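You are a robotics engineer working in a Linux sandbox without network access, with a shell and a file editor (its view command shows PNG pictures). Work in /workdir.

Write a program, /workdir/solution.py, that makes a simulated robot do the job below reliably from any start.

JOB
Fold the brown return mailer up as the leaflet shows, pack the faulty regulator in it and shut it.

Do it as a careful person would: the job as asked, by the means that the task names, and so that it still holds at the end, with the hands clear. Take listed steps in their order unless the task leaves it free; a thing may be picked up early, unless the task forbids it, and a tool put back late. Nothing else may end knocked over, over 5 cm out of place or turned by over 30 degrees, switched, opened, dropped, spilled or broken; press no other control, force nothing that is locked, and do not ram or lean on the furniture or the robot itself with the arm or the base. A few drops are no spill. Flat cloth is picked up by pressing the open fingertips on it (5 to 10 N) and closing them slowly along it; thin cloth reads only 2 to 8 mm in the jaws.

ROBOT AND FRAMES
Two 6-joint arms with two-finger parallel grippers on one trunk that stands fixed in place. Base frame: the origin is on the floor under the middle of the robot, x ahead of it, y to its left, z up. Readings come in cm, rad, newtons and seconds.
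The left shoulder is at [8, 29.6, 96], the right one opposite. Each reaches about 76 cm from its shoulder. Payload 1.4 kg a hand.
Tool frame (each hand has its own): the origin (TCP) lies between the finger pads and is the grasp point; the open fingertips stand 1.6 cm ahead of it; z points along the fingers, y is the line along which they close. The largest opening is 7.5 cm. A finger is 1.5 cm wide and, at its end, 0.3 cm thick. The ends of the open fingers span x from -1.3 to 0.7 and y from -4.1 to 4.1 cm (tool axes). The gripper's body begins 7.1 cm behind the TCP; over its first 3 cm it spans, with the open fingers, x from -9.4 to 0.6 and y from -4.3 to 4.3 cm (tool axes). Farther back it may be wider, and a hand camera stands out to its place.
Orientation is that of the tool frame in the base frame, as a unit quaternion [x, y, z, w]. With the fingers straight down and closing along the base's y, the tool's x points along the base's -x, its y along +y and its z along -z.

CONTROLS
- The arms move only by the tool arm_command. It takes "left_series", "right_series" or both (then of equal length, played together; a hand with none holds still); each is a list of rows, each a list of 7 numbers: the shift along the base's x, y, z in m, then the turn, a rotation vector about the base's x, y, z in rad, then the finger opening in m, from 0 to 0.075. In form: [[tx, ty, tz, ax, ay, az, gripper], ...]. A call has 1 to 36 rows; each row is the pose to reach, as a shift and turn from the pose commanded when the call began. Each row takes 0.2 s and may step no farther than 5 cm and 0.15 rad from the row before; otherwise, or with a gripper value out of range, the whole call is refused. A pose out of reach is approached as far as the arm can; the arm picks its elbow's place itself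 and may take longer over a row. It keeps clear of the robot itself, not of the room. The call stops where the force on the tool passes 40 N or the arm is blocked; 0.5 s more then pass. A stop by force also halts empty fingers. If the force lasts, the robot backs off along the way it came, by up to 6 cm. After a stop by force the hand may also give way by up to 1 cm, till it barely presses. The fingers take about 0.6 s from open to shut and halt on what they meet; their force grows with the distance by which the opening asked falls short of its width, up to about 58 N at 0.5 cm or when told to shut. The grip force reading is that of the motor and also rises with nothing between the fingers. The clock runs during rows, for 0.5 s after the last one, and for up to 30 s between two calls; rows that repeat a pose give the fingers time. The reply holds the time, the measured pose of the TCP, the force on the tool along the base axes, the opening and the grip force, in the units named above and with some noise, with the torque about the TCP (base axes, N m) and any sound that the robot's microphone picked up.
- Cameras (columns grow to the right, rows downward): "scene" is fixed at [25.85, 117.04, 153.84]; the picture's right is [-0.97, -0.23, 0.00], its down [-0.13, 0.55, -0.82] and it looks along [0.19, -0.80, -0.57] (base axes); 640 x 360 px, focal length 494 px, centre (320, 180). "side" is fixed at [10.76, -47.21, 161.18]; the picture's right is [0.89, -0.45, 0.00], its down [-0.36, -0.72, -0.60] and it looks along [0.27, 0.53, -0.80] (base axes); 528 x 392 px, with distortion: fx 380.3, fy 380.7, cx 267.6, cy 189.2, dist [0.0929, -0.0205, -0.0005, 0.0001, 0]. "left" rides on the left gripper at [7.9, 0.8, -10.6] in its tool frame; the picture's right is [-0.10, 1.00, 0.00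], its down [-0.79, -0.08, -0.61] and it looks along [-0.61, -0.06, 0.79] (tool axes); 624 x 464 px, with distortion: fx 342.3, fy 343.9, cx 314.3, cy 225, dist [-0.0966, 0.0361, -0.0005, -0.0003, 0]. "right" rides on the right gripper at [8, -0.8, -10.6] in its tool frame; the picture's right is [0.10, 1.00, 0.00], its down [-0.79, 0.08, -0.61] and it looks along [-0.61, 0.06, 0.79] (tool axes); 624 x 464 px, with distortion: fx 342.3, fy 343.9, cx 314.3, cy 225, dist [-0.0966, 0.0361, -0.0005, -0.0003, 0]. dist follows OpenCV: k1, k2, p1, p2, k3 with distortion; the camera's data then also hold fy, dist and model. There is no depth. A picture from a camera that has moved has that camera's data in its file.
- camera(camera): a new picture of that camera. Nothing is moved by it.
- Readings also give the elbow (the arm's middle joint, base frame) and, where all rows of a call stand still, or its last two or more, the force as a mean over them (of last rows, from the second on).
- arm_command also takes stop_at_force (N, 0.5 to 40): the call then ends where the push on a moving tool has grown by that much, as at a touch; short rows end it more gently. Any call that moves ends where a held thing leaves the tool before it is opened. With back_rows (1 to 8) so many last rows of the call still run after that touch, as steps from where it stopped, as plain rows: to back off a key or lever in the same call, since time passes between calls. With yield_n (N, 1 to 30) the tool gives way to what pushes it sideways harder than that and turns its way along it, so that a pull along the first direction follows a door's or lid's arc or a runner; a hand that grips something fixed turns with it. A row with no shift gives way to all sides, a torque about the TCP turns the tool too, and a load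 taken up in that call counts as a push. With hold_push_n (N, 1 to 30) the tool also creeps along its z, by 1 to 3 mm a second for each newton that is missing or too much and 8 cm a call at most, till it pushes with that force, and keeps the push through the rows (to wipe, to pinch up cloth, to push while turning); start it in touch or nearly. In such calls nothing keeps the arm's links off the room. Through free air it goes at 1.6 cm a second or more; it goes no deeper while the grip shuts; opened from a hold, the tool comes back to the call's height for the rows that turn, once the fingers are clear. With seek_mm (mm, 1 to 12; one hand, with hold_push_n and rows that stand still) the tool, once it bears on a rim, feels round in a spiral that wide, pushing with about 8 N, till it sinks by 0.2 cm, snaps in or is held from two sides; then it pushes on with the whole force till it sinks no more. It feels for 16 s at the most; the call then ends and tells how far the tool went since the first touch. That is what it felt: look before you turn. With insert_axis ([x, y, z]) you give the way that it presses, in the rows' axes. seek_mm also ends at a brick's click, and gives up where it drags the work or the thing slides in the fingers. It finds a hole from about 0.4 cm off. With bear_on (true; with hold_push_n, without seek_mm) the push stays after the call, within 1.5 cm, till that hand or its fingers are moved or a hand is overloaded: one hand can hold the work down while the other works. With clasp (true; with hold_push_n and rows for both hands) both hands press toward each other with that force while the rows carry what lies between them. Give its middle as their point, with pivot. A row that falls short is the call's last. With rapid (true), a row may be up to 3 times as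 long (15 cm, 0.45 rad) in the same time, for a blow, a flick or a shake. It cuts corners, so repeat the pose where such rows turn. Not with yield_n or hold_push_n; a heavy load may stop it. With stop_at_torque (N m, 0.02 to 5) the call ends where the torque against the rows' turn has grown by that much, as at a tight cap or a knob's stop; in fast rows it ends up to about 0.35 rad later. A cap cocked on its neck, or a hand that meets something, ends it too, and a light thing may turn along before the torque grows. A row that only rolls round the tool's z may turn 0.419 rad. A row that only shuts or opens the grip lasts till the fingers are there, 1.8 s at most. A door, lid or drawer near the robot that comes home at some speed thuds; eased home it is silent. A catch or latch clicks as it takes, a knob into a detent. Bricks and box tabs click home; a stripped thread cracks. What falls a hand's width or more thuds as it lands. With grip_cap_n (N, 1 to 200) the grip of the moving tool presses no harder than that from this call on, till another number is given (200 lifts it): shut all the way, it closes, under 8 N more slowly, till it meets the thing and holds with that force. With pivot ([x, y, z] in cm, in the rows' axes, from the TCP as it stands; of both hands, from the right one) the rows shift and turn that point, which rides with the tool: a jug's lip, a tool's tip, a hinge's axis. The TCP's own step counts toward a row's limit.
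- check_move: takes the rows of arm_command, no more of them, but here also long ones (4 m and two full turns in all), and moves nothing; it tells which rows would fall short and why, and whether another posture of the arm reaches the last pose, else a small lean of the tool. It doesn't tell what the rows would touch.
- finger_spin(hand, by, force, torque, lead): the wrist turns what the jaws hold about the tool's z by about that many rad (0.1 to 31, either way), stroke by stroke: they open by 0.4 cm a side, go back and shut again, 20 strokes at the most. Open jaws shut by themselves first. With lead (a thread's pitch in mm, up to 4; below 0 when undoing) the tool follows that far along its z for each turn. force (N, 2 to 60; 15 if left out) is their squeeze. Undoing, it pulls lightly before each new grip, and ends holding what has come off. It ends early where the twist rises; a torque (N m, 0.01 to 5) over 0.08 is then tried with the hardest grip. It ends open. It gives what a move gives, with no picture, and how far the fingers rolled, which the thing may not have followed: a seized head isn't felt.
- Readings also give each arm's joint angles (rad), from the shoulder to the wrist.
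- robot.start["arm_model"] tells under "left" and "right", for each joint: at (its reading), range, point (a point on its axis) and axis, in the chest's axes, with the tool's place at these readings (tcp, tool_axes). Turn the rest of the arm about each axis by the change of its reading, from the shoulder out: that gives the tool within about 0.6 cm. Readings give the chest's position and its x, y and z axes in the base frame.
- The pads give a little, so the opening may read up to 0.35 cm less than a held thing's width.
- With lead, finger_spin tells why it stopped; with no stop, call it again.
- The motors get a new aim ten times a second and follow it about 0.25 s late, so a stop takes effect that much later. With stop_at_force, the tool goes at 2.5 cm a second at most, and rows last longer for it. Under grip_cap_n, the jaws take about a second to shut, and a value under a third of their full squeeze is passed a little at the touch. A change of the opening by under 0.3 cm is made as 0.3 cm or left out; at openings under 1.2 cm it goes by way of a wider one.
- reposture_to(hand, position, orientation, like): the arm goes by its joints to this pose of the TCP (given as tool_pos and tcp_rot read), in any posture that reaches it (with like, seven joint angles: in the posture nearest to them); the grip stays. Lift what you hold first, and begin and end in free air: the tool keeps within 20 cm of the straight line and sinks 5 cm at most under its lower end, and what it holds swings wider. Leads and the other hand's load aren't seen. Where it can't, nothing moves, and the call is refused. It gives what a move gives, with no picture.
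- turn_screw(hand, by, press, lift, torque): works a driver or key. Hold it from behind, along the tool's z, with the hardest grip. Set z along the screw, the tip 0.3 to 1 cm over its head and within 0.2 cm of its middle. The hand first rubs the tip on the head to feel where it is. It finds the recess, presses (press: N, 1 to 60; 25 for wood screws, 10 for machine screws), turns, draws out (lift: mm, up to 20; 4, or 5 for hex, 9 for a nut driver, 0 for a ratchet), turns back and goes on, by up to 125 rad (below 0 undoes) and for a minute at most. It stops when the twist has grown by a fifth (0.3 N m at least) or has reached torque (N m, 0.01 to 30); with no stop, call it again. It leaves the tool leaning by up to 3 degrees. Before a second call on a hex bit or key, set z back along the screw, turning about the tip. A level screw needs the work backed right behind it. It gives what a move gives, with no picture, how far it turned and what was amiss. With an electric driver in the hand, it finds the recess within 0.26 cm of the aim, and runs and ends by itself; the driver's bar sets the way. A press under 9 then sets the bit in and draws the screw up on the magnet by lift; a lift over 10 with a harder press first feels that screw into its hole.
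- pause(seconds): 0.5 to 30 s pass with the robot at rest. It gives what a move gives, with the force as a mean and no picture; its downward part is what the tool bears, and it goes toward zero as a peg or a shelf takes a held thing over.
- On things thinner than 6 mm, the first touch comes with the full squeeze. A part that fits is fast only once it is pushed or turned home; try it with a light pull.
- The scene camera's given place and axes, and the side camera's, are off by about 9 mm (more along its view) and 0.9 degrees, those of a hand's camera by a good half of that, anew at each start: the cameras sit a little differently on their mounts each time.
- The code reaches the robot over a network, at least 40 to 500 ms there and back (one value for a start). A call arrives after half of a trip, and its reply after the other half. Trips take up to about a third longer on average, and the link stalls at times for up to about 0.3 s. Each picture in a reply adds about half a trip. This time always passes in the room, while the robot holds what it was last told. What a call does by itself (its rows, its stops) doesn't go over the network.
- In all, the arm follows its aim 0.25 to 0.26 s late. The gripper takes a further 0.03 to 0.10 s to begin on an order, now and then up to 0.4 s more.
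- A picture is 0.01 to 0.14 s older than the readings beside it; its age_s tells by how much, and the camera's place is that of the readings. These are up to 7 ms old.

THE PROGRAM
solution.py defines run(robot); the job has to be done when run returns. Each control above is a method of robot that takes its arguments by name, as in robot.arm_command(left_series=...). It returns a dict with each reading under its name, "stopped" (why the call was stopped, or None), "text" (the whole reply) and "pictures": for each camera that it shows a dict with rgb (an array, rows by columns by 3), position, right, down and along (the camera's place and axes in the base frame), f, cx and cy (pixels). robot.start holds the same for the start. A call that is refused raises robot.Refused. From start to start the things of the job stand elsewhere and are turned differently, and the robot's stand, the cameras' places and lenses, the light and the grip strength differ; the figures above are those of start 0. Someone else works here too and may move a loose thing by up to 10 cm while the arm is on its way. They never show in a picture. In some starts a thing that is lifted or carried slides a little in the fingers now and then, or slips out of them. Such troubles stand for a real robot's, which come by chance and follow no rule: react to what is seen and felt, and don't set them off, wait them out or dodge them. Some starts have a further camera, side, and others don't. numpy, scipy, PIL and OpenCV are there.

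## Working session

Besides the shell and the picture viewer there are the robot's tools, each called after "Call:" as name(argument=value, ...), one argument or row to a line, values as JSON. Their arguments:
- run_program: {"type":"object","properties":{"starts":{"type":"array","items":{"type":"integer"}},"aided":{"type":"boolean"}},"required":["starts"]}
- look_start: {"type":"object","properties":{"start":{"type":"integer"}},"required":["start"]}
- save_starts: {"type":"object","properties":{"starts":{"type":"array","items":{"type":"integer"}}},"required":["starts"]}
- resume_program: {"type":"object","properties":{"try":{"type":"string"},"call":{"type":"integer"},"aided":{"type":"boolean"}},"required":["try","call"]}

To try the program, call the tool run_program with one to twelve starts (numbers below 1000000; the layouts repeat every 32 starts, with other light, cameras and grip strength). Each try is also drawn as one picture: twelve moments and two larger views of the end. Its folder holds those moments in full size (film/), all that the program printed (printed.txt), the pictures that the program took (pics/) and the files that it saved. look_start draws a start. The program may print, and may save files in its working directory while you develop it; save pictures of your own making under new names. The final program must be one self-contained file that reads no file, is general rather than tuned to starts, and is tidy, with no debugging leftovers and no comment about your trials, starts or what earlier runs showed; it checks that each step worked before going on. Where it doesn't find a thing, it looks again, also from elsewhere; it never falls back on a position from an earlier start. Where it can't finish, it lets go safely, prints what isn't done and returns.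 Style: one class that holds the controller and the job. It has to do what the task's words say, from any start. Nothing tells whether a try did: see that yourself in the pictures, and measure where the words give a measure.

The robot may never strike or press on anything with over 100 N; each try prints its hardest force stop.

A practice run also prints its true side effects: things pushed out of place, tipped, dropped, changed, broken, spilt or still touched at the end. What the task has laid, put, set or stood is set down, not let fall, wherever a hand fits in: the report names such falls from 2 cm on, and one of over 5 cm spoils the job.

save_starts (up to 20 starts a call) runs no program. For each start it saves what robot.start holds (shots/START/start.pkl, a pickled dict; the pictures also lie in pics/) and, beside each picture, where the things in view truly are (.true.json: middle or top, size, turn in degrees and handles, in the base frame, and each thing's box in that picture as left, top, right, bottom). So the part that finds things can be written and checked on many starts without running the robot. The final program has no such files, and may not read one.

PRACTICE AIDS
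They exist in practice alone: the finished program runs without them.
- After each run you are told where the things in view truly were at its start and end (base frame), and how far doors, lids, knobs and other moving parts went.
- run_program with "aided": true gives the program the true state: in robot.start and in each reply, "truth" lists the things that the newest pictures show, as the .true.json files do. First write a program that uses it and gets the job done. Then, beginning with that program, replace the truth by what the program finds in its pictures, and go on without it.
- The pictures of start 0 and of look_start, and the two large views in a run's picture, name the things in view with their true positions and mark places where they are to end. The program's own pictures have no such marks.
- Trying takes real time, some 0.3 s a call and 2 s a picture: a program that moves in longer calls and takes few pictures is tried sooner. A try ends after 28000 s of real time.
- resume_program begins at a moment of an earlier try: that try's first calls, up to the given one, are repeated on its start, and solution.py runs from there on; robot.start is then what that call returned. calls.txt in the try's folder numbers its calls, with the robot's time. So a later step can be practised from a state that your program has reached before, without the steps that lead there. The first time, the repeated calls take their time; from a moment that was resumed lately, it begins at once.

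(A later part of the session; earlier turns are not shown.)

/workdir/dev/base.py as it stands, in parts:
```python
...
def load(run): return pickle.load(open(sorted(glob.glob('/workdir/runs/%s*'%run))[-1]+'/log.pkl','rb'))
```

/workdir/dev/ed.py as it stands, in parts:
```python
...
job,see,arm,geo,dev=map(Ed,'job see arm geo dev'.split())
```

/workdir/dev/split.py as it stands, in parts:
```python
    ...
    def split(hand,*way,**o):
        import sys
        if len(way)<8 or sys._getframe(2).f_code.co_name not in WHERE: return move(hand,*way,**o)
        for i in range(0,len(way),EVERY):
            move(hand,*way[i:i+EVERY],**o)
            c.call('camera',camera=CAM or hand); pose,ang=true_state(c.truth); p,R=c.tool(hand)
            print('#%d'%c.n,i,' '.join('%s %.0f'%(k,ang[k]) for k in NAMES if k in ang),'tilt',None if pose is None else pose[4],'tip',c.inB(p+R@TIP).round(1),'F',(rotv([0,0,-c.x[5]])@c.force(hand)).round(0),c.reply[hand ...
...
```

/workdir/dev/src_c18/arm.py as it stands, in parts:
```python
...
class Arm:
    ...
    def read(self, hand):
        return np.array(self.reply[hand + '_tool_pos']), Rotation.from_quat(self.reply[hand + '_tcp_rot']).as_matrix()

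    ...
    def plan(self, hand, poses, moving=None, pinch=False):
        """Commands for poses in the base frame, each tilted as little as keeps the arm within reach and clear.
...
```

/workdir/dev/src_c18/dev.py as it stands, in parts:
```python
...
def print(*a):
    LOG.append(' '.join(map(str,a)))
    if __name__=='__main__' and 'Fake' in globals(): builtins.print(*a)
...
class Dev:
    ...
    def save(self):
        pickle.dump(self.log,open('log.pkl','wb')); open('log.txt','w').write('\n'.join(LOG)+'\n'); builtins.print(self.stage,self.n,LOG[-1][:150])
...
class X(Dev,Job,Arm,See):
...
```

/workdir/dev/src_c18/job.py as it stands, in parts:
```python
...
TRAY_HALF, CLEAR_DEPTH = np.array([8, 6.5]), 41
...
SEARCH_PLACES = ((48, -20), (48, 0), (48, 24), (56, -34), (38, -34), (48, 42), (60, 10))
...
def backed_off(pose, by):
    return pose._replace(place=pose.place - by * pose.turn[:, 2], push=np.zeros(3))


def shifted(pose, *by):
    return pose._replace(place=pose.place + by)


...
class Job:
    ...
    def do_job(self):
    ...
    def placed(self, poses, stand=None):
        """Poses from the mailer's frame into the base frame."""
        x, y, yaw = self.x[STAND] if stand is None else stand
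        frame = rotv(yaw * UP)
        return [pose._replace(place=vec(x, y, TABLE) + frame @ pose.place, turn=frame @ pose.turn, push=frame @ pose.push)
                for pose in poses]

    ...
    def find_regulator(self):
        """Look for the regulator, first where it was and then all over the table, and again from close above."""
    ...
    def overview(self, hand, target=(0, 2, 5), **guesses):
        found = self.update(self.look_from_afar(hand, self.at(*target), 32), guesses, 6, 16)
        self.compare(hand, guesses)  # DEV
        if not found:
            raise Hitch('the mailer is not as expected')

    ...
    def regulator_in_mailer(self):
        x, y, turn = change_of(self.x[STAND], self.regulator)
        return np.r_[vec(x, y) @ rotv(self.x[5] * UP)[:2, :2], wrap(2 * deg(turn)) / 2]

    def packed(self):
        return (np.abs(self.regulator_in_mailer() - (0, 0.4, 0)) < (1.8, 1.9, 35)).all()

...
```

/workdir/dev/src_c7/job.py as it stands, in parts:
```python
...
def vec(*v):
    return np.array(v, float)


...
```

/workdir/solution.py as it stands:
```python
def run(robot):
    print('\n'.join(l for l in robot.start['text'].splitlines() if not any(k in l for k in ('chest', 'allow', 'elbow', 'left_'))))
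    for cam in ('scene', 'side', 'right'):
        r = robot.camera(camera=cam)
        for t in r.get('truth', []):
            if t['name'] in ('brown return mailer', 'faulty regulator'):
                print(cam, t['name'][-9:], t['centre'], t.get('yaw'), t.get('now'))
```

```bash
cd /workdir; cp dev/final_151.py solution.py; for s in 176 177 178 179 180 181; do tail -1 runs/151_start$s/calls.txt; done; cat dev/pz.py | head -40; python3 dev/pz.py '151_*'
```

```text
354 946.3 s arm_command
395 1117.2 s arm_command
418 1257.3 s arm_command
404 1136.1 s arm_command
397 1142.4 s arm_command
369 1006.9 s arm_command
"""pz.py GLOB: the long pauses (call:seconds) of tidy runs; a repeated one is a second go. Normal: 8 25 12 8 8 8 8 5 20 10 20 10 8 10 10 10 10 10 10"""
import glob,sys,os
NORMAL=[8,25,12,8,8,8,8,5,20,10,20,10,8,10,10,10,10,10,10]
for d in sorted(glob.glob('/workdir/runs/'+sys.argv[1])):
    L=[l.split() for l in open(d+'/calls.txt')]; t=[float(l[1]) for l in L]
    P=[(i+1,t[i]-t[i-1]-.4) for i in range(1,len(L)) if L[i][3]=='pause' and t[i]-t[i-1]>3]
    same=len(P)==len(NORMAL) and all(abs(p[1]-n)<1.2 for p,n in zip(P,NORMAL))
    print(os.path.basename(d),len(L),'no second go' if same else ' '.join('%d:%.0f'%p for p in P),open(d+'/printed.txt').read().splitlines()[:-1])
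151_start176 354 138:8 154:25 175:12 193:8 201:8 221:8 229:8 249:5 258:20 266:10 287:20 296:10 ['Trouble while folding the crease "tuck": the mailer is not as expected', 'Trouble while folding the crease "tuck": the mailer is not as expected', 'Trouble while folding the crease "tuck": the mailer is not as expected', 'Trouble while folding the crease "tuck": the mailer is not as expected']
151_start177 395 no second go []
151_start178 418 no second go []
151_start179 404 no second go []
151_start180 397 no second go []
151_start181 369 no second go []
```

```bash
cd /workdir; grep -n "second_stand\|def " src/job.py | sed -n 22,90p; grep -n "def hold_front" -A34 src/job.py
```

```text
222:    def approach(self, hand, make, moving=None, pinch=False, **options):
233:    def park(self, hand):
238:    def lift_off(self, hand, by=7):
243:    def release(self, hand):
255:    def room(self, stands, points):
262:    def first_stand(self):
268:    def second_stand(self):
279:    def lay_out(self, within=2.2):
281:        print('  goal', goal, self.second_stand(), 'edge', self.edge)  # DEV
288:    def next_stroke(self, goal, shortest=4.5):
301:    def first_legs(self, goal):
318:    def pressing_pose(self, hand, place, height=0.0, force=0.0):
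325:    def finger_paths(self, change):
342:    def drag(self, change, paths, force=7):
365:    def peel_tuck(self, hand='left', upto=48):
369:        def pose(roll, opening, height=0.0, push=0 * UP, span=5.7):
383:    def pin_floor(self, hand, place, turn, force=18):
390:    def behind_back_wall(self, a, radius=4.45, lean=55, force=0.0):
395:    def push_back_wall(self, poses, pinned, ending, seconds, **guesses):
413:    def raise_back_wall(self):
415:        def poses():
426:    def fold_back_wall(self):
428:        def poses():
436:    def front_grip(self, hand, a, pitch, reach=2.0, opening=0.0, press=0.0):
443:    def check_pinch(self, hand):
448:    def carried(self, pose, goal):
455:    def hold_tuck(self, hand):
459:        def poses():
470:    def tipped(self, holder, pivot, axis, angle):
475:    def raise_front_wall(self):
479:        def pose(a, reach=2.3, opening=0.0, press=0.0):
482:        def poses():
508:    def hold_front(self, hand, pitch=25, upright=89.3):
517:        goal, within = self.second_stand(), 1.2 if self.attempt else 2.4
519:        def poses():
539:    def fold_ear(self, wall, side):
542:        def pose(a, behind=0.0):
551:        def poses():
567:    def square_back_wall(self, side):
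571:        def pose(a, behind=0.0):
575:        def poses():
584:    def lock_side(self, side):
593:    def roll_in(self, side):
598:        def pose(a, bend, opening=0.0, force=3.0, behind=0.0, reach=3.0):
604:        def behind_outer(a, behind=0.0):
608:        def astride(opening, height, force=0.0):
611:        def poses():
651:    def get_under(self, side, beside, under):
663:    def press_ridge(self, side):
674:    def regulator_in_mailer(self):
678:    def packed(self):
681:    def regulator_grips(self, hand):
683:        def grips(turned, skew, twist, pitch):
687:        def rating(choice):
697:    def pack(self, hand='right'):
738:    def flap_grip(self, side, name, point, pitch, a, out=0.0, opening=0.0):
744:    def fold_tuck(self, side='R', turned=84):
748:        def grip(*where):
751:        def press(a, opening=3.2, force=0.0):
755:        def poses():
773:    def start_wing(self, side, peak=72):
776:        def grip(*where):
779:        def poses():
793:    def fold_wing(self, side):
798:        def pose(a, behind=0.0, slack=0.0, force=0.0):
805:        def poses():
820:    def back_stop(self, side):
828:    def reopen_lid(self, side):
832:        def pose(lid, tuck, ahead=0.0):
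508:    def hold_front(self, hand, pitch=25, upright=89.3):
509-        """Pinch the front wall, set it upright and press the mailer on the table at its second stand.
510-
511-        The wall must not lean in, or the top of a side wall would come down on its edge.
512-        """
513-        if self.holder == hand:
514-            return
515-        self.release(other_hand(hand))
516-        self.park(other_hand(hand))
517-        goal, within = self.second_stand(), 1.2 if self.attempt else 2.4
518-
519-        def poses():
520-            rest, wide = max(self.angle('front'), 62), np.interp(self.angle('front'), [45, 58, 85], [5.2, 4, 3.2])
521-            way = [self.front_grip(hand, rest, pitch, *grip) for grip in ((10, wide), (6, wide), (2, wide), (2, 0), (2, 0), (2, 0))]
522-            way += [self.front_grip(hand, a, pitch, press=press) for a, press in zip(np.linspace(rest, upright, 5), np.linspace(4, 14, 5))]
523-            if self.off(goal) < within:
524-                return way
525-            moved = self.carried(self.front_grip(hand, upright, pitch), goal)
526-            return way[:-2] + moved + [moved[-1]._replace(push=way[-1].push)]
527-        way = self.approach(hand, poses, 'front' if self.off(goal) < within else 'floor', True)
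528-        self.move(hand, *way[:5], step=1.5)
529-        self.check_pinch(hand)
530-        self.holder = hand
531-        if self.off(goal) >= within:
532-            self.expect(STAND, goal, (0.7, 0.7, rad(3)))
533-        self.expect(crease('front'), rad(upright), rad(2))
534-        self.move(hand, *way[5:], step=1.5, turn=0.08, carrying=True)
535-        self.overview(other_hand(hand))
536-
537-    # ---- ears and side walls
538-
539-    def fold_ear(self, wall, side):
540-        hand, s, name = WORKER[side], SIDE[side], wall + 'ear' + side
541-
542-        def pose(a, behind=0.0):
```

```bash
cd /workdir; sed -n 62,152p src/arm.py; sed -n 262,295p src/see.py; grep -n "^SIGHT\|^SEARCH_PLACES\|^ATTEMPTS\|^LABEL_HEIGHT" src/*.py
```

```text
    def inverse(self, hand, p, R):
        """Joint readings for true poses, and how far they stay from their ends (negative: out of reach)."""
        arm = self.arm[hand]
        base, shoulder, elbow, wrist, knuckle, _ = arm['point']
        upper, fore = np.linalg.norm(elbow - shoulder), np.linalg.norm(wrist - elbow)
        out = p + R @ KNUCKLE - (*base[:2], shoulder[2])
        ahead, mirror = unit(out * (1, 1, 0)), np.sign(arm['axis'][0, 2])
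        pitch = np.arctan2((R[..., 2] * ahead).sum(-1), R[..., 2, 2]) % (2 * np.pi)
        sway = np.arccos(np.clip(mirror * (R[..., 2] * np.cross(UP, ahead)).sum(-1), -1, 1))
        across = np.cos(pitch)[..., None] * ahead - np.sin(pitch)[..., None] * UP
        r = (out * ahead).sum(-1) - SHOULDER_AHEAD - WRIST_LINK * np.sin(pitch)
        h = out[..., 2] - WRIST_LINK * np.cos(pitch)
        bend = (r * r + h * h - upper ** 2 - fore ** 2) / (2 * upper * fore)
        crook = np.arccos(np.clip(bend, -1, 1))
        lift = np.arctan2(r, h) - np.arctan2(fore * np.sin(crook), upper + fore * np.cos(crook))
        q = np.stack([mirror * np.arctan2(ahead[..., 1], ahead[..., 0]), lift, crook + ELBOW_STRAIGHT,
                      pitch - lift - crook - ELBOW_STRAIGHT, sway,
                      -mirror * np.arctan2((R[..., 1] * across).sum(-1), (R[..., 0] * across).sum(-1))], -1) - self.x[OFFSET[hand]]
        low, high = arm['range'].T
        return q, np.minimum(np.minimum(q - low, high - q).min(-1), 2 * (0.99 - bend))

    def misreading(self, hand, x):
        return x[OFFSET[hand]] + x[PLAY[hand]]

    def tool(self, hand, x=None):
        """Where the tool truly is, by the estimate."""
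        q, (p, R) = self.joints(hand), self.read(hand)
        before, after = self.forward(hand, q), self.forward(hand, q + self.misreading(hand, self.x if x is None else x))
        return p + after[0] - before[0], after[1] @ before[1].T @ R

    def aim_for(self, hand, p, R, point, push):
        """The pose to command so that this point of the tool is truly at p and pushes with that force."""
        q = self.inverse(hand, p - R @ point, R)[0]
        at, turn, axes, points = self.forward(hand, q + self.x[OFFSET[hand]])
        after = self.forward(hand, q - 0.7 * self.x[PLAY[hand]] + np.cross(axes, p - points) @ push / 100 / STIFFNESS)
        return p - R @ point + after[0] - at, after[1] @ turn.T @ R

    def plan(self, hand, poses, moving=None, pinch=False):
        """Commands for poses in the base frame, each tilted as little as keeps the arm within reach and clear.

        The crease named as moving, and all that it carries, is meant to be touched.
        A pinch keeps one tilt in the plane of the pads throughout, and leaves that plane only for want of reach.
        """
        place, turn, opening, point, push, square = (np.array(column) for column in zip(*poses))
        tilts = PINCH_TILTS if pinch else TILTS @ rotv(self.x[5] * UP).T
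        R = Rotation.from_rotvec(tilts).as_matrix()
        R = turn[:, None] @ R if pinch else R @ turn[:, None]
        q, margin = self.inverse(hand, place[:, None] - (R @ point[:, None, :, None])[..., 0], R)
        gap = self.clearance(hand, q.reshape(-1, 6), opening.max(), FINGER_ENDS, moving).reshape(margin.shape)
        askew = deg(np.linalg.norm(R[..., 1] - turn[:, None, :, 1], axis=-1)) * (square | pinch)[:, None]
        cost = deg(np.linalg.norm(tilts, axis=1)) ** 2 / 30 + 1.5 * askew ** 2 + 8 * np.maximum(1 - gap, 0) ** 2
        cost += 400 * np.maximum(0.12 - margin, 0) + 5000 * np.maximum(0.035 - margin, 0)
        change = deg(tilts[:, None] - tilts) ** 2 @ (0.25, 1000 if pinch else 0.25, 0.25)
        for i in range(len(poses) - 1, 0, -1):
            cost[i - 1] += (cost[i] + change).min(1)
        chosen = [cost[0].argmin()]
        for row in cost[1:]:
            chosen.append((row + change[chosen[-1]]).argmin())
        picked = np.arange(len(poses)), chosen
        self.planned = deg(np.linalg.norm(tilts[chosen], axis=1)).max(), margin[picked].min(), gap[picked].min()  # DEV
        if self.planned[0] > 13 or self.planned[2] < 0: print('   plan', hand, moving, 'tilt %.0f margin %.2f gap %.1f' % self.planned, gap[picked].argmin(), len(poses))  # DEV
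        if margin[picked].min() < 0.02:
            raise Hitch('out of reach')
        return [(*self.aim_for(hand, place[i], R[i, k], point[i], push[i]), opening[i]) for i, k in enumerate(chosen)]

    # ---- free paths

    def balls(self, hand, postures, opening):
        """Centres (for each posture) and radii of the balls that cover an arm; the fingers come first."""
        arm, R, t, links = self.arm[hand], np.eye(3)[None], np.zeros((1, 3)), []
        for axis, point, angles in zip(arm['axis'], arm['point'], (postures - arm['at']).T):
            turn = Rotation.from_rotvec(np.outer(angles, axis)).as_matrix()
            t, R = t + (R @ (point - turn @ point)[..., None])[..., 0], R @ turn
            links.append((R, t))
        finger = FINGER_BALLS + (0, opening / 2, 0, 0)
        tool = np.vstack([np.stack([finger, finger * (1, -1, 1, 1)], 1).reshape(-1, 4), HAND_BALLS])
        _, _, elbow, wrist, knuckle, _ = arm['point']
        crook = 6 * unit(np.cross(wrist - elbow, arm['axis'][2]))
        parts = ((5, arm['tcp'] + tool[:, :3] @ arm['turn'].T, tool[:, 3]),
                 (3, np.array([knuckle + 2.5 * arm['axis'][4], (knuckle + wrist) / 2]), [4.4, 4]),
                 (2, np.linspace(wrist, elbow + crook, 6), np.linspace(4.3, 6, 6)))
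        centres = [points @ links[link][0].transpose(0, 2, 1) + links[link][1][:, None] for link, points, _ in parts]
        return np.concatenate(centres, 1), np.concatenate([radii for _, _, radii in parts])

    def clearance(self, hand, postures, opening, skip=0, moving=None):
        """For each posture, the arm's distance from the mailer, the furniture and the other arm."""
        centres, radii = self.balls(hand, postures + self.x[OFFSET[hand]], opening)
        centres, radii, other = centres[:, skip:], radii[skip:], other_hand(hand)
        others, other_radii = self.balls(other, self.joints(other)[None] + self.x[OFFSET[other]], self.opening[other])
        gaps = [centres[..., 2] - TABLE, distance_to_panels(panel_frames(self.x), centres, moving),
                (np.linalg.norm(centres[:, :, None] - others, axis=-1) - other_radii).min(-1) - 1.8]
        gain = np.linalg.solve(S, H @ self.P).T
        self.x, self.P = self.x + gain @ miss, self.P - gain @ H @ self.P
        return True

    def moved_on(self, hand):
        """The joints' play is only partly what it was at the last look."""
        q = self.joints(hand)
        kept = np.ones(STATES)
        kept[PLAY[hand]] = 0.85 * np.exp(-np.linalg.norm(q - self.seen_from[hand]) / 0.8)
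        self.seen_from[hand] = q
        self.x, self.P = self.x * kept, self.P * np.outer(kept, kept)
        self.P[PLAY[hand], PLAY[hand]] += np.diag((1 - kept[PLAY[hand]] ** 2) * PLAY_SIZE ** 2)

    def support(self, pic, x, names, angles):
        """How well the picture bears out the estimate x with these creases at these angles."""
        x = x.copy()
        x[[crease(name) for name in names]] = rad(angles)
        return (self.edges_found(pic, x, 5) - 0.3).sum() - 0.3 * self.overlap(pic, x)[1]

    def scan(self, pic, x, name, guess):
        """Try a crease at the angles about and between its former one and the one expected, with some favour for that."""
        low, high = sorted((guess, deg(self.before[crease(name)])))
        angles = np.r_[guess, np.arange(low - 16, high + 17, 3 if name in ('back', 'lid') else 5)]
        return rad(max(angles, key=lambda angle: self.support(pic, x, [name], angle) - min(((angle - guess) / 8) ** 2, 8)))

    def likeliest(self, pic, names):
        """The angles of these creases, anywhere from flat to upright, that explain the picture best."""
        cases = lattice(*[np.linspace(0, 90, count) for count in ([19], [10, 7], [10, 4, 5])[len(names) - 1]])
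        changes = np.abs(cases - deg(self.x[[crease(name) for name in names]])).mean(1)
        scores = [self.support(pic, self.x, names, angles) for angles in cases] - changes / 20
        return dict(zip(names, cases[scores.argmax()]))

    def track(self, pic, guesses, stand, least=0):
        """The share of edges that show (0 if it doesn't come out right) and the estimate, as fitted from this stand on."""
src/job.py:3:ATTEMPTS = 4
src/job.py:11:SEARCH_PLACES = ((48, -20), (48, 0), (48, 24), (56, -34), (38, -34), (48, 42), (60, 10))
src/see.py:4:LABEL_HEIGHT = TABLE + 3.1
```

```bash
cd /workdir; cat dev/b.py; cat dev/one.py; cat dev/quiet.py; ls -d runs/*/log.pkl | tail -12 | tr '\n' ' '; sed -n 1,200p src/dev.py | head -150
```

```text
"""b.py exp.py [RUN CALL]: build solution.py from src + experiment, optionally with the state of an earlier try"""
import sys,pickle,glob
d=pickle.load(open('/workdir/shots/0/start.pkl','rb'))
src='MODEL=%r\n'%d['arm_model']
if len(sys.argv)>2:
    r=sorted(glob.glob('/workdir/runs/%s*'%sys.argv[2]))[-1]
    e=[e for e in pickle.load(open(r+'/log.pkl','rb')) if e['n']==int(sys.argv[3])][0]
    src+='RESUME=%r\n'%e['state']; print(r,e['kind'],e['r']['clock'])
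if len(sys.argv)>4: src+='STAGE=%s\n'%sys.argv[4]
if len(sys.argv)>5: src+='LAST=%s\n'%sys.argv[5]
src+=''.join(open('/workdir/src/'+f).read()+'\n' for f in ['geo.py','arm.py','see.py','job.py','dev.py'])+open('/workdir/dev/'+sys.argv[1]).read()
compile(src,'s','exec'); open('/workdir/solution.py','w').write(src)
ATTEMPTS=1
def run(robot):
    c=X(robot)
    try: c.do_job()
    except SystemExit: pass
    finally: c.save()
Dev.PEEK=False
def run(robot):
    c=X(robot)
    try: c.do_job()
    except SystemExit: pass
    finally: c.save()
runs/139_start166/log.pkl runs/140_start166/log.pkl runs/141_start166/log.pkl runs/142_start166/log.pkl runs/143_start166/log.pkl runs/144_start166/log.pkl runs/145_start166/log.pkl runs/146_start166/log.pkl runs/147_start166/log.pkl runs/148_start166/log.pkl runs/149_start166/log.pkl runs/150_start166/log.pkl import pickle,builtins
LOG=[]
def print(*a):
    LOG.append(' '.join(map(str,a)))
    if __name__=='__main__' and 'Fake' in globals(): builtins.print(*a)
np.set_printoptions(precision=2, suppress=True, linewidth=170)
TRUE={'front wall':'front','back wall':'back','lid':'lid','tuck flap':'tuck'}
for _w,_s in (('left','L'),('right','R')):
    TRUE.update({_w+' outer wall':'outer'+_s,_w+' wall top':'top'+_s,_w+' inner wall':'inner'+_s,_w+' lid wing':'wing'+_s,_w+' front ear':'frontear'+_s,_w+' back ear':'backear'+_s})
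def true_state(truth):
    ang={TRUE[t['name'][20:]]:t['now'] for t in truth or [] if 'now' in t and t['name'][20:] in TRUE}
    m=[t for t in truth or [] if t['name']=='brown return mailer']; pose=None
    if m:
        pose=np.r_[m[0]['centre'],m[0]['yaw'],m[0]['tilt']]
        if m[0]['tilt']==0:
            ys=[]
            for t in truth:
                k=TRUE.get(t['name'][20:])
                if k in('outerL','outerR','front','back') or (k in('topL','topR','innerL','innerR','lid','tuck')):
                    a=AXIS[PANEL[k]]; ys.append(wrap(deg(np.arctan2(t['axis'][1],t['axis'][0])-np.arctan2(a[1],a[0]))-pose[3]))
            if ys: pose[3]+=np.clip(np.median(ys),-.5,.5)
    return pose,ang
class Dev:
    n=0; stage=0; last={}; truth=None; seen=(0,0,0,0); found=None; surprise=0; PEEK=True
    def start_dev(self):
        self.log=[]
        if 'RESUME' in globals():
            self.__dict__.update(pickle.loads(RESUME)); self.stage_count=0; self.truth=[]; self.stage=globals().get('STAGE',self.stage)
    def state(self): return pickle.dumps({k:v for k,v in self.__dict__.items() if k not in('log','robot','reply','arm','truth','troubles')})
    def note(self,control,args):
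        self.n+=1; r=self.reply; kw={}
        if control=='camera':
            self.truth=r.get('truth'); kw=dict(cam=args['camera'],tag='',pic=r['pictures'][args['camera']],truth=self.truth)
        else:
            extra=[l for l in r['text'].split('\n') if not l.startswith(('left_','right_','clock','chest')) and 'joints allow' not in l and 'stops so far' not in l]
            if extra: print('  #%d'%self.n,[l[:110] for l in extra])
        import sys; f=sys._getframe(); st=[]
        while f: st.append(f.f_code.co_name); f=f.f_back
        self.log.append(dict(kind='pic' if kw else 'move',n=self.n,state=self.state(),stack=st[2:8],r={k:v for k,v in r.items() if k not in('pictures','arm_model')},**kw))
    def restate(self):
        if self.log: self.log[-1]['state']=self.state()
    def save(self):
        pickle.dump(self.log,open('log.pkl','wb')); open('log.txt','w').write('\n'.join(LOG)+'\n'); builtins.print(self.stage,self.n,LOG[-1][:150])
    def changes(self,ang):
        ch={k:ang[k] for k in PANEL if k in ang and abs(ang[k]-self.last.get(k,0))>2.5}; self.last=dict(self.last,**ch)
        return ' '.join('%s %.0f'%kv for kv in ch.items())
    def peek(self,cam):
        if not self.PEEK or self.truth is None: return
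        self.call('camera',camera=cam); pose,ang=true_state(self.truth); self.log[-1]['tag']='peek'
        print('#%d peek'%self.n,cam[0],'' if pose is None or not pose[4] else 'tilt %d'%pose[4],self.changes(ang),'F',rotv([0,0,-self.x[5]])@self.force(cam),'w',self.reply[cam+'_width']); self.restate()
    def tilt_peek(self):
        if self.truth is None: return
        self.call('camera',camera='scene'); pose,ang=true_state(self.truth); self.log[-1]['tag']='peek'
        print('   tipped',None if pose is None else pose[4],{TRUE[t['name'][20:]]:t['centre'][2] for t in self.truth if 'now' in t and 'inner' in t['name']}); self.restate()
    def trouble(self):
        import traceback,sys
        print('   at #%d'%self.n,'>'.join(f.name for f in traceback.extract_tb(sys.exc_info()[2])[1:]))
    def compare(self,cam,guesses):
        pose,ang=true_state(self.truth); s=''
        if pose is not None:
            s='err(%.1f %.1f %.1f)%s '%(self.x[0]-pose[0],self.x[1]-pose[1],wrap(deg(self.x[5])-pose[3]),' t%d'%pose[4] if pose[4] else '')
        s+=self.changes(ang)+' | '+' '.join('%s%s=%.0f'%(k,'' if abs(self.angle(k)-ang.get(k,self.angle(k)))<6 else '!(%.0f)'%ang[k],self.angle(k)) for k in list(PANEL)[1:] if k in guesses or abs(self.angle(k)-ang.get(k,self.angle(k)))>6)
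        print('#%d'%self.n,cam[0],'(%.1f %.1f %.0f)'%(*self.x[:2],deg(self.x[5])),s,'%d/%d %d%%%d s%.0f'%(*(self.seen+(0,0))[:4],self.surprise),'' if self.found is None else 'f%.2f'%self.found[1]); self.found=None; self.restate()
    def compare_regulator(self):
        t=[t for t in self.truth or [] if 'faulty' in t['name'] and 'centre' in t]
        print('#%d reg'%self.n,self.regulator*(1,1,57.3),np.array(self.label),t and (t[0]['centre'],t[0]['yaw'],t[0]['tilt'])); self.restate()
    def inB(self,p): return rotv([0,0,-self.x[5]])@(p-np.r_[self.x[:2],TABLE])
    def achieve(self,task,work,done=None,**creases):
        self.stage_count=getattr(self,'stage_count',0)+1
        if self.stage_count<self.stage: return
        if self.stage_count>globals().get('LAST',99): raise SystemExit
        self.stage=self.stage_count
        Job.achieve(self,task,work,done,**creases)
class X(Dev,Job,Arm,See):
    def __init__(self,robot):
        self.start_arms(robot); self.start_estimate(); self.start_dev()
```

```bash
cd /workdir; cat > dev/pk.py <<'E'
"""pk.py: true height/tilt of the regulator at the peeks of the pack step"""
import glob,pickle,sys,os,gc
fs=sorted(glob.glob('/workdir/runs/*/log.pkl'),key=lambda f:int(f.split('/')[3].split('_')[0]))
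fs=[f for f in fs if int(f.split('/')[3].split('_')[0])>=int(sys.argv[1])]
for f in fs:
    try: L=pickle.load(open(f,'rb'))
    except Exception as e: continue
    for e in L:
        if e.get('tag')=='peek' and 'pack' in e['stack'] and e.get('truth'):
            t=[t for t in e['truth'] if t['name']=='faulty regulator']; m=[t for t in e['truth'] if t['name']=='brown return mailer']
            print(f.split('/')[3],e['n'],t and (t[0]['centre'],t[0]['yaw'],t[0]['tilt']),m and (m[0]['centre'],m[0]['yaw']),e['r']['right_tool_pos'],flush=True)
    del L; gc.collect()
E
timeout 500 python3 dev/pk.py 60 | tail -40; ls runs/*/log.pkl | wc -l
```

```text
066_start1 276 ([42.1, 8.5, 77.3], 80.0, 2) ([42.9, 8.5, 74.1], -98.0) [42.16, 7.24, 78.73]
066_start10 237 ([41.1, 11.2, 77.3], -88.0, 2) ([42.1, 12.0, 74.1], -87.0) [41.31, 11.06, 78.31]
066_start5 269 ([41.1, 9.7, 77.1], 77.0, 2) ([41.7, 9.6, 74.1], -102.0) [41.16, 8.14, 78.02]
067_start4 211 ([42.3, 11.3, 78.1], -85.0, 1) ([42.2, 11.7, 74.5], -85.0) [42.15, 10.93, 79.4]
067_start0 266 ([42.0, 9.3, 77.1], -88.0, 2) ([42.7, 10.4, 74.1], -86.0) [42.24, 8.76, 78.1]
067_start9 259 ([42.1, 10.4, 77.0], -85.0, 2) ([42.5, 10.9, 74.1], -84.0) [41.59, 10.15, 78.72]
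067_start8 234 ([47.7, 11.7, 77.0], -90.0, 1) ([48.2, 12.3, 74.1], -88.0) [47.23, 12.19, 79.05]
067_start6 253 ([43.8, 9.6, 77.1], 96.0, 2) ([44.5, 9.9, 74.1], -84.0) [44.12, 7.51, 78.04]
073_start16 303 ([41.3, 12.9, 76.8], 100.0, 3) ([41.9, 13.1, 74.1], -82.0) [40.97, 12.55, 78.85]
073_start15 360 ([40.7, 15.7, 77.5], -82.0, 1) ([41.0, 16.6, 74.1], -82.0) [40.81, 15.15, 78.32]
073_start13 227 ([41.3, 11.2, 77.2], 97.0, 2) ([41.9, 11.1, 74.1], -83.0) [41.0, 10.48, 78.84]
073_start14 247 ([40.7, 11.9, 77.0], 96.0, 2) ([41.3, 12.3, 74.1], -83.0) [40.24, 10.66, 78.23]
073_start11 271 ([40.9, 12.0, 77.2], 98.0, 2) ([41.5, 12.1, 74.1], -82.0) [40.74, 11.21, 78.7]
073_start12 257 ([42.3, 11.4, 77.0], 96.0, 2) ([42.8, 11.4, 74.1], -84.0) [41.77, 10.89, 78.97]
083_start20 264 ([42.6, 12.1, 78.5], -82.0, 3) ([42.0, 12.5, 74.8], -83.0) [42.24, 12.54, 79.8]
083_start18 268 ([40.6, 9.7, 77.4], 94.0, 1) ([41.3, 10.2, 74.1], -84.0) [41.25, 7.77, 77.5]
083_start23 260 ([42.3, 12.4, 77.8], 88.0, 1) ([42.5, 11.4, 74.6], -80.0) [41.92, 11.19, 79.16]
083_start17 281 ([43.2, 11.8, 77.0], 95.0, 2) ([43.9, 12.1, 74.1], -84.0) [43.33, 11.27, 78.82]
084_start24 234 ([41.1, 10.0, 77.1], 96.0, 2) ([41.9, 10.8, 74.1], -84.0) [40.98, 8.92, 78.42]
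084_start22 257 ([40.3, 11.5, 76.9], 98.0, 3) ([40.8, 11.4, 74.1], -83.0) [40.0, 10.16, 78.24]
084_start25 259 ([42.4, 11.1, 77.0], 97.0, 6) ([43.0, 11.4, 74.1], -83.0) [41.79, 11.08, 79.2]
084_start19 261 ([40.3, 11.8, 77.4], 87.0, 1) ([41.0, 12.0, 74.1], -83.0) [39.93, 11.72, 79.0]
084_start26 295 ([42.4, 8.7, 76.7], -85.0, 3) ([43.0, 10.0, 74.1], -85.0) [42.84, 7.48, 77.08]
086_start7 300 ([40.8, 11.2, 77.1], -82.0, 0) ([41.3, 12.3, 74.1], -81.0) [40.16, 11.46, 78.82]
086_start27 374 ([41.1, 10.5, 77.0], -84.0, 2) ([41.7, 11.5, 74.1], -83.0) [40.84, 10.71, 78.92]
086_start29 323 ([40.1, 8.4, 77.4], -86.0, 2) ([41.0, 9.4, 74.1], -86.0) [40.72, 7.15, 76.78]
086_start30 332 ([41.2, 10.9, 77.2], -84.0, 2) ([41.9, 11.9, 74.1], -83.0) [40.88, 10.43, 78.38]
086_start28 319 ([43.8, 12.4, 76.9], 99.0, 7) ([44.1, 12.5, 74.1], -83.0) [43.22, 12.71, 79.81]
094_start55 407 ([41.8, 10.8, 77.1], 73.0, 2) ([42.8, 11.0, 74.1], -80.0) [41.25, 10.36, 78.66]
094_start46 328 ([42.3, 11.7, 77.1], 97.0, 6) ([42.9, 11.8, 74.1], -83.0) [41.89, 10.56, 78.23]
094_start34 352 ([40.5, 15.5, 76.9], 100.0, 3) ([41.0, 15.8, 74.1], -81.0) [40.23, 14.7, 78.76]
094_start52 333 ([41.2, 12.7, 77.7], -101.0, 1) ([41.6, 13.9, 74.3], -82.0) [40.96, 13.07, 79.04]
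094_start63 327 ([44.0, 10.6, 77.4], -83.0, 2) ([44.6, 11.6, 74.1], -82.0) [42.47, 11.69, 80.3]
095_start55 325 ([42.4, 11.2, 77.5], 75.0, 2) ([42.3, 11.1, 74.3], -83.0) [41.86, 10.54, 78.85]
118_start131 326 ([43.4, 10.2, 77.2], 96.0, 2) ([44.2, 10.4, 74.1], -85.0) [43.87, 8.43, 77.89]
118_start135 308 ([40.7, 11.4, 77.4], -82.0, 2) ([41.3, 12.2, 74.1], -82.0) [40.02, 11.48, 79.05]
118_start133 309 ([40.4, 11.0, 77.2], 96.0, 2) ([41.1, 11.2, 74.1], -84.0) [40.49, 9.52, 78.1]
118_start132 305 ([43.1, 10.9, 77.2], -84.0, 2) ([43.5, 11.9, 74.1], -84.0) [42.72, 10.64, 78.56]
118_start128 304 ([41.9, 8.5, 77.1], -85.0, 2) ([42.8, 9.6, 74.1], -87.0) [41.98, 7.79, 77.69]
118_start129 365 ([43.4, 10.6, 76.8], 97.0, 3) ([44.0, 10.6, 74.1], -83.0) [43.33, 8.98, 78.37]
235
```

```bash
cd /workdir; cat > dev/mv.py <<'E'
"""mv.py FROM: jumps of the mailer/regulator between pictures with only free travel in between"""
import glob,pickle,sys,gc,numpy as np
fs=sorted(glob.glob('/workdir/runs/*/log.pkl'),key=lambda f:int(f.split('/')[3].split('_')[0]))
fs=[f for f in fs if int(f.split('/')[3].split('_')[0])>=int(sys.argv[1])]
for f in fs:
    try: L=pickle.load(open(f,'rb'))
    except Exception as e: continue
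    last={}; free={}; out=[]; n=0
    for e in L:
        st=e.get('stack',[])
        if e['kind']=='move' and not ('travel' in st or 'picture' in st):
            free['brown return mailer']=False
            if 'pack' in st: free['faulty regulator']=False
        for t in e.get('truth') or []:
            k=t['name']
            if k in('brown return mailer','faulty regulator') and 'centre' in t:
                c=np.array(t['centre'][:2]); n+=1
                if k in last and free.get(k) and np.linalg.norm(c-last[k][0])>1.5: out.append('%s #%d-%d %.1f %s'%(k[-6:],last[k][1],e['n'],np.linalg.norm(c-last[k][0]),st[-3:]))
                last[k]=c,e['n']; free[k]=True
    if out or len(L)>300 and n: print(f.split('/')[3],len(L),out,flush=True)
    del L; gc.collect()
E
timeout 560 python3 dev/mv.py 60 | cut -c1-260 | tail -70
```

```text
100_start78 420 []
101_start82 405 []
101_start80 417 []
101_start83 429 []
101_start79 539 []
101_start81 408 []
101_start84 407 []
102_start88 371 []
102_start86 422 []
102_start90 407 []
102_start85 371 []
102_start87 419 []
103_start89 408 []
103_start93 408 []
103_start91 405 []
103_start95 435 []
103_start92 405 []
103_start94 415 []
104_start97 443 []
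104_start99 426 []
104_start98 420 []
104_start96 378 []
104_start101 371 []
104_start100 369 []
106_start105 423 []
106_start106 399 []
106_start107 420 []
106_start103 395 []
106_start104 383 []
106_start102 437 []
108_start110 422 []
108_start111 688 []
108_start108 408 []
108_start109 373 []
108_start134 393 []
108_start112 446 []
109_start126 418 []
109_start119 410 []
109_start140 406 []
109_start122 459 []
109_start130 396 []
109_start143 433 []
113_start114 424 ["ulator #333-338 2.8 ['hold_front', 'fold_tuck', '<lambda>']"]
113_start117 378 []
113_start116 402 []
113_start113 401 []
113_start118 452 []
113_start115 457 []
114_start125 399 []
114_start121 418 ["ulator #329-334 2.9 ['hold_front', 'fold_tuck', '<lambda>']"]
114_start124 409 []
114_start123 406 []
114_start127 418 []
114_start120 375 []
118_start131 432 []
118_start135 415 []
118_start133 417 []
118_start132 412 []
118_start128 420 []
118_start129 471 []
119_start137 407 []
119_start138 400 []
119_start139 410 []
119_start141 373 []
119_start142 396 []
119_start136 383 []
130_start166 459 []
136_start166 396 []
142_start166 18 ["ulator #396-398 2.6 ['run', '<module>', '_run_code']"]
144_start166 17 ["ulator #395-397 2.8 ['run', '<module>', '_run_code']"]
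```

```bash
cd /workdir; timeout 570 python3 dev/mv.py 0 | grep -v "\[\]$" | cut -c1-240 | tail -40
```

```text
056_start21 33 ['ulator #159-161 42.5 []']
060_start21 238 ["mailer #96-99 4.9 ['achieve', 'fold', 'do_job']"]
061_start21 124 ["mailer #95-98 6.9 ['achieve', 'achieve', 'fold']", "mailer #140-143 4.3 ['achieve', 'achieve', 'fold']", "mailer #152-155 6.2 ['raise_front_wall', '<lambda>', 'achieve']"]
063_start10 180 ["mailer #134-137 10.6 ['hold_front', 'fold_ear', '<lambda>']", "mailer #155-158 8.3 ['hold_front', 'fold_ear', '<lambda>']"]
066_start3 338 ["ulator #263-267 1.6 ['hold_front', 'fold_tuck', '<lambda>']"]
066_start1 357 ["ulator #286-290 2.5 ['hold_front', 'fold_tuck', '<lambda>']"]
094_start34 460 ["ulator #364-369 3.7 ['hold_front', 'fold_tuck', '<lambda>']"]
113_start114 424 ["ulator #333-338 2.8 ['hold_front', 'fold_tuck', '<lambda>']"]
114_start121 418 ["ulator #329-334 2.9 ['hold_front', 'fold_tuck', '<lambda>']"]
142_start166 18 ["ulator #396-398 2.6 ['run', '<module>', '_run_code']"]
144_start166 17 ["ulator #395-397 2.8 ['run', '<module>', '_run_code']"]
```

```bash
cd /workdir; cat > /tmp/e1.py <<'E'
exec(open('/workdir/dev/ed.py').read())
job('''    def find_regulator(self):
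        """Look for the regulator, first where it was and then all over the table, and again from close above."""
        for place in ([] if self.regulator is None else [self.regulator[:2]]) + list(SEARCH_PLACES):
''','''    def find_regulator(self, *likely):
        """Look for the regulator, first at the likely places and then all over the table, and again from close above."""
        for place in [*likely, *SEARCH_PLACES]:
''')
job('''self.placed([put, shifted(put, 0, -1, 6.5)])]''','''self.placed([put, shifted(put, 0, -1, CARRY_HEIGHT)])]''')
job('''        self.overview(hand)
        self.find_regulator()
        if self.packed():
            return
        unmoved = False
''','''        self.overview(hand)
        self.find_regulator(self.regulator[:2], self.x[:2])
        if self.packed():
            return
        unmoved = False
''')
job('''            self.find_regulator()
            unmoved =''','''            self.find_regulator(aimed)
            unmoved =''')
job('''        over = shifted(put, 0, -1, 6.5)
        outside = [over._replace(place=vec(17, -1.3, height)) for height in (4.3, 7.7)] + [over]
        inside = (np.abs(self.regulator_in_mailer()[:2]) < (9, 5.6)).all()
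        poses = [backed_off(take, 3), take, shifted(take, 0, 0, 1 if inside else 3)._replace(opening=0)]
        poses += self.placed(([] if inside else outside) + [shifted(put, 0, 0, 2), put._replace(push=-4 * UP), over])
        near, at, *way, laid, clear = self.plan(hand, poses, None, True)
''','''        near, at, *way, laid, clear = self.plan(hand, self.regulator_way(take, put), None, True)
''')
job('''    def pack(self, hand='right'):
''','''    def regulator_way(self, take, put):
        """The regulator is carried low, and rises only to pass over the wall."""
        (x, y, _), over = self.regulator_in_mailer(), shifted(put, 0, -1, CARRY_HEIGHT)
        if abs(x) < 9 and abs(y) < 5.6:
            lift, across = 1, []
        elif x < 17:
            lift, across = CARRY_HEIGHT, [over]
        else:
            lift, across = 3, [shifted(put, 17, -1, 3.1), shifted(over, 17, 0, 0), over]
        poses = [backed_off(take, 3), take, shifted(take, 0, 0, lift)._replace(opening=0)]
        return poses + self.placed(across + [shifted(put, 0, 0, 2), put._replace(push=-4 * UP), shifted(put, 0, -1, 6.5)])

    def pack(self, hand='right'):
''')
job('''        self.regulator = self.x[STAND]
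        self.find_regulator()
        del self.obstacles['regulator']
''','''        self.find_regulator(self.x[:2])
        del self.obstacles['regulator']
        self.overview(hand)
''')
E
python3 /tmp/e1.py; sed -n 1,24p src/job.py; grep -n "self.regulator\b" src/*.py | cut -c1-150; grep -n "def shifted" -A4 src/*.py; grep -n "SIGHT" src/*.py | head -3
```

```text
SIDE = {'L': -1, 'R': 1}
WORKER = {'L': 'left', 'R': 'right'}
ATTEMPTS = 4
# Corners of the two shut fingertips.
BLADE = np.array([(-1.5, -0.45, 0.3), (-1.5, 0.45, 0.3), (0.6, -0.45, 0.3), (0.6, 0.45, 0.3), (0.6, 0, 1.6), (-0.8, 0, 1.6)])
OUTLINE = RIM_POINT[~RIM_FOLD][::3, :2]
STAND_SCALE = np.array([1, 1, 15.])
TRAY_HALF, CLEAR_DEPTH = np.array([8, 6.5]), 41
# Swing, pitch, roll and distance of the views that tell how an arm misreads itself.
CALIBRATION_VIEWS = ((0, 10, 0, 36), (35, 15, 15, 26), (-35, 20, -20, 24), (0, 35, 0, 24))
SEARCH_PLACES = ((48, -20), (48, 0), (48, 24), (56, -34), (38, -34), (48, 42), (60, 10))


def finger(side, opening):
    """The end of the pad on this side of the tool."""
    return TIP + (0, side * opening / 2, 0)


def backed_off(pose, by):
    return pose._replace(place=pose.place - by * pose.turn[:, 2], push=np.zeros(3))


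def shifted(pose, *by):
    return pose._replace(place=pose.place + by)
src/dev.py:66:        print('#%d reg'%self.n,self.regulator*(1,1,57.3),np.array(self.label),t and (t[0]['centre'],t[0]['yaw'],t[0]['tilt'])); self.res
src/job.py:149:        self.tray = self.regulator
src/job.py:197:                self.regulator = found
src/job.py:675:        x, y, turn = change_of(self.x[STAND], self.regulator)
src/job.py:684:            return (Pose(vec(*self.regulator[:2], TABLE + 1.3), down(deg(self.regulator[2]) + turned + skew, pitch), 7.5),
src/job.py:712:        self.find_regulator(self.regulator[:2], self.x[:2])
src/job.py:717:            (take, put), aimed = self.regulator_grips(hand), self.regulator[:2]
src/job.py:720:            print('   label', found, self.regulator)  # DEV
src/job.py:724:            unmoved = np.linalg.norm(self.regulator[:2] - aimed) < 1
src/see.py:47:        self.tray, self.regulator, self.fixed = None, None, []
src/job.py:23:def shifted(pose, *by):
src/job.py-24-    return pose._replace(place=pose.place + by)
src/job.py-25-
src/job.py-26-
src/job.py-27-def change_of(begin, end):
src/see.py:2:CAMERA, SIGHT = np.array([8, 0, -10.6]), unit([-0.35, 0, 0.94])
src/see.py:357:        p = target - R @ CAMERA - views[:, 3:] * (R @ SIGHT)
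```

```bash
cd /workdir; cat > /tmp/e2.py <<'E'
exec(open('/workdir/dev/ed.py').read())
job('''TRAY_HALF, CLEAR_DEPTH = np.array([8, 6.5]), 41
''','''TRAY_HALF, CLEAR_DEPTH = np.array([8, 6.5]), 41
# The regulator clears a wall so even if it hangs low in the fingers.
CARRY_HEIGHT = 9
''')
job('''        if self.packed():
            return
        unmoved = False
''','''        if not self.packed():
            self.carry_regulator(hand)
            self.find_regulator(self.x[:2])
        del self.obstacles['regulator']
        self.overview(hand)

    def carry_regulator(self, hand):
        unmoved = False
''')
job('''        self.find_regulator(self.x[:2])
        del self.obstacles['regulator']
        self.overview(hand)

    # ---- the lid''','''
    # ---- the lid''')
E
python3 /tmp/e2.py; sed -n 699,752p src/job.py
cat > dev/peeks.py <<'E'
def run(robot):
    c=X(robot)
    try: c.do_job()
    except SystemExit: pass
    finally: c.save()
E
python3 dev/b.py quiet.py
```

```text
    def regulator_way(self, take, put):
        """The regulator is carried low, and rises only to pass over the wall."""
        (x, y, _), over = self.regulator_in_mailer(), shifted(put, 0, -1, CARRY_HEIGHT)
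        if abs(x) < 9 and abs(y) < 5.6:
            lift, across = 1, []
        elif x < 17:
            lift, across = CARRY_HEIGHT, [over]
        else:
            lift, across = 3, [shifted(put, 17, -1, 3.1), shifted(over, 17, 0, 0), over]
        poses = [backed_off(take, 3), take, shifted(take, 0, 0, lift)._replace(opening=0)]
        return poses + self.placed(across + [shifted(put, 0, 0, 2), put._replace(push=-4 * UP), shifted(put, 0, -1, 6.5)])

    def pack(self, hand='right'):
        self.withdraw()
        self.overview(hand)
        self.find_regulator(self.regulator[:2], self.x[:2])
        if not self.packed():
            self.carry_regulator(hand)
            self.find_regulator(self.x[:2])
        del self.obstacles['regulator']
        self.overview(hand)

    def carry_regulator(self, hand):
        unmoved = False
        for _ in range(3):
            (take, put), aimed = self.regulator_grips(hand), self.regulator[:2]
            self.travel(hand, self.plan(hand, [backed_off(take, 8)], None, True)[0])
            found = self.find_label(self.picture(hand))
            print('   label', found, self.regulator)  # DEV
            if unmoved or found is not None and np.linalg.norm(found[:2] - aimed) < 1.2:
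                break
            self.find_regulator(aimed)
            unmoved = np.linalg.norm(self.regulator[:2] - aimed) < 1
        else:
            raise Hitch('the regulator keeps moving')
        del self.obstacles['regulator']
        near, at, *way, laid, clear = self.plan(hand, self.regulator_way(take, put), None, True)
        self.move(hand, near, at, at, step=1.5)
        self.move(hand, *[(None, None, 0)] * 4)
        print('   grip', self.reply[hand + '_width'])  # DEV
        if not 4.5 < self.reply[hand + '_width'] < 5.6:
            raise Hitch('the fingers did not take the regulator by its body')
        self.move(hand, *way, carrying=True, step=2.5, turn=0.1)
        self.peek(hand)  # DEV
        self.move(hand, laid, laid, step=0.6, carrying=True)
        p, R = self.read(hand)
        self.move(hand, *[(p, R, 6.6)] * 4, (p + 2 * UP, R, 6.6), (*clear[:2], 6.6), step=1.5)

    # ---- the lid

    def flap_grip(self, side, name, point, pitch, a, out=0.0, opening=0.0):
        """One of the lid's flaps between the fingers, which come from the side."""
        s, (R, t) = SIDE[side], self.panel(name, **{name: a})
        turn = R @ self.panel(name, back=90, lid=0, **{name: 0})[0].T @ down(90 + s * 90, pitch)
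```

Call:
run_program(
  starts=[176],
  aided=true,
)

```text
start 176: the program ran to its end; ended at 1188 s after 425 calls; force stops 0; side effects: none; picture: runs/157_start176/film.png
truly, at the start (base frame, cm): brown return mailer middle [53.6, 27.3, 74.1], turned 164.0 degrees; faulty regulator middle [50.9, -16.2, 76.0], turned 31.0 degrees; brown return mailer inside top [53.5, 26.9, 74.3], turned 164.0 degrees; brown return mailer right inner wall middle [36.3, 32.2, 74.1], turned to 0.0 degrees (shut 90.0, open 0.0); brown return mailer right wall top middle [39.1, 31.4, 74.1], turned to 0.0 degrees (shut 90.0, open 0.0); brown return mailer right back ear middle [40.3, 22.5, 74.1], turned to 0.0 degrees (shut 90.0, open 0.0); brown return mailer right outer wall middle [42.0, 30.6, 74.1], turned to -0.0 degrees (shut 90.0, open 0.0); brown return mailer right lid wing middle [39.4, 14.1, 74.1], turned to 0.0 degrees (shut 90.0, open 0.0); brown return mailer right front ear middle [44.7, 38.3, 74.1], turned to -0.0 degrees (shut 90.0, open 0.0); brown return mailer back wall middle [51.3, 19.3, 74.1], turned to -0.0 degrees (shut 90.0, open 0.0); brown return mailer lid middle [49.1, 11.5, 74.1], turned to -0.0 degrees (shut 90.0, open 0.0); brown return mailer front wall middle [55.8, 35.3, 74.1], turned to 0.0 degrees (shut 90.0, open 0.0); brown return mailer tuck flap middle [47.0, 4.0, 74.1], turned to -0.0 degrees (shut 90.0, open 0.0); brown return mailer left back ear middle [62.4, 16.4, 74.1], turned to 0.0 degrees (shut 90.0, open 0.0); brown return mailer left lid wing middle [58.9, 8.7, 74.1], turned to 0.0 degrees (shut 90.0, open 0.0); brown return mailer left outer wall middle [65.1, 24.1, 74.1], turned to -0.0 degrees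 (shut 90.0, open 0.0)
truly, at the end (base frame, cm): brown return mailer middle [41.3, 12.7, 74.1], turned -87.0 degrees; faulty regulator middle [41.8, 13.0, 75.9], turned 94.0 degrees; brown return mailer inside top [41.7, 12.7, 74.3], turned -87.0 degrees; brown return mailer left wall top middle [40.9, 21.7, 79.5], turned to 90.4 degrees (shut 90.0, open 0.0); brown return mailer left front ear middle [37.6, 21.6, 76.7], turned to 89.5 degrees (shut 90.0, open 0.0); brown return mailer left outer wall middle [40.8, 22.1, 76.8], turned to 89.5 degrees (shut 90.0, open 0.0); brown return mailer left inner wall middle [40.9, 21.3, 76.8], turned to 88.8 degrees (shut 90.0, open 0.0); brown return mailer left lid wing middle [40.9, 20.8, 77.3], turned to 94.3 degrees (shut 90.0, open 0.0); brown return mailer left back ear middle [44.0, 21.9, 76.6], turned to 89.5 degrees (shut 90.0, open 0.0); regulator tray middle [50.5, -16.4, 74.7], turned 31.0 degrees; brown return mailer lid middle [41.3, 12.7, 79.2], turned to 91.0 degrees (shut 90.0, open 0.0); brown return mailer front wall middle [35.6, 12.4, 76.8], turned to 89.1 degrees (shut 90.0, open 0.0); brown return mailer tuck flap middle [35.9, 12.4, 76.7], turned to 88.5 degrees (shut 90.0, open 0.0); brown return mailer back wall middle [46.9, 13.0, 76.8], turned to 91.4 degrees (shut 90.0, open 0.0)
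truly, parts that move: brown return mailer right inner wall turns from 90 (shut) to 0 (open) degrees: 0 at the start, 0 to 105.4 on the way, 86.4 at the end; brown return mailer right wall top turns from 90 (shut) to 0 (open) degrees: 0 at the start, -0.2 to 99.3 on the way, 92.8 at the end; brown return mailer right back ear turns from 90 (shut) to 0 (open) degrees: 0 at the start, -52.4 to 145.9 on the way, 89.5 at the end; brown return mailer right outer wall turns from 90 (shut) to 0 (open) degrees: -0 at the start, -0.4 to 90.5 on the way, 89.5 at the end; brown return mailer right lid wing turns from 90 (shut) to 0 (open) degrees: 0 at the start, 0 to 155.6 on the way, 91.4 at the end; brown return mailer right front ear turns from 90 (shut) to 0 (open) degrees: -0 at the start, -0 to 148.7 on the way, 89.5 at the end; brown return mailer back wall turns from 90 (shut) to 0 (open) degrees: -0 at the start, -0.1 to 152.8 on the way, 91.4 at the end; brown return mailer lid turns from 90 (shut) to 0 (open) degrees: -0 at the start, -10.9 to 91 on the way, 91 at the end
20 425 The regulator is packed and the mailer is shut.
```

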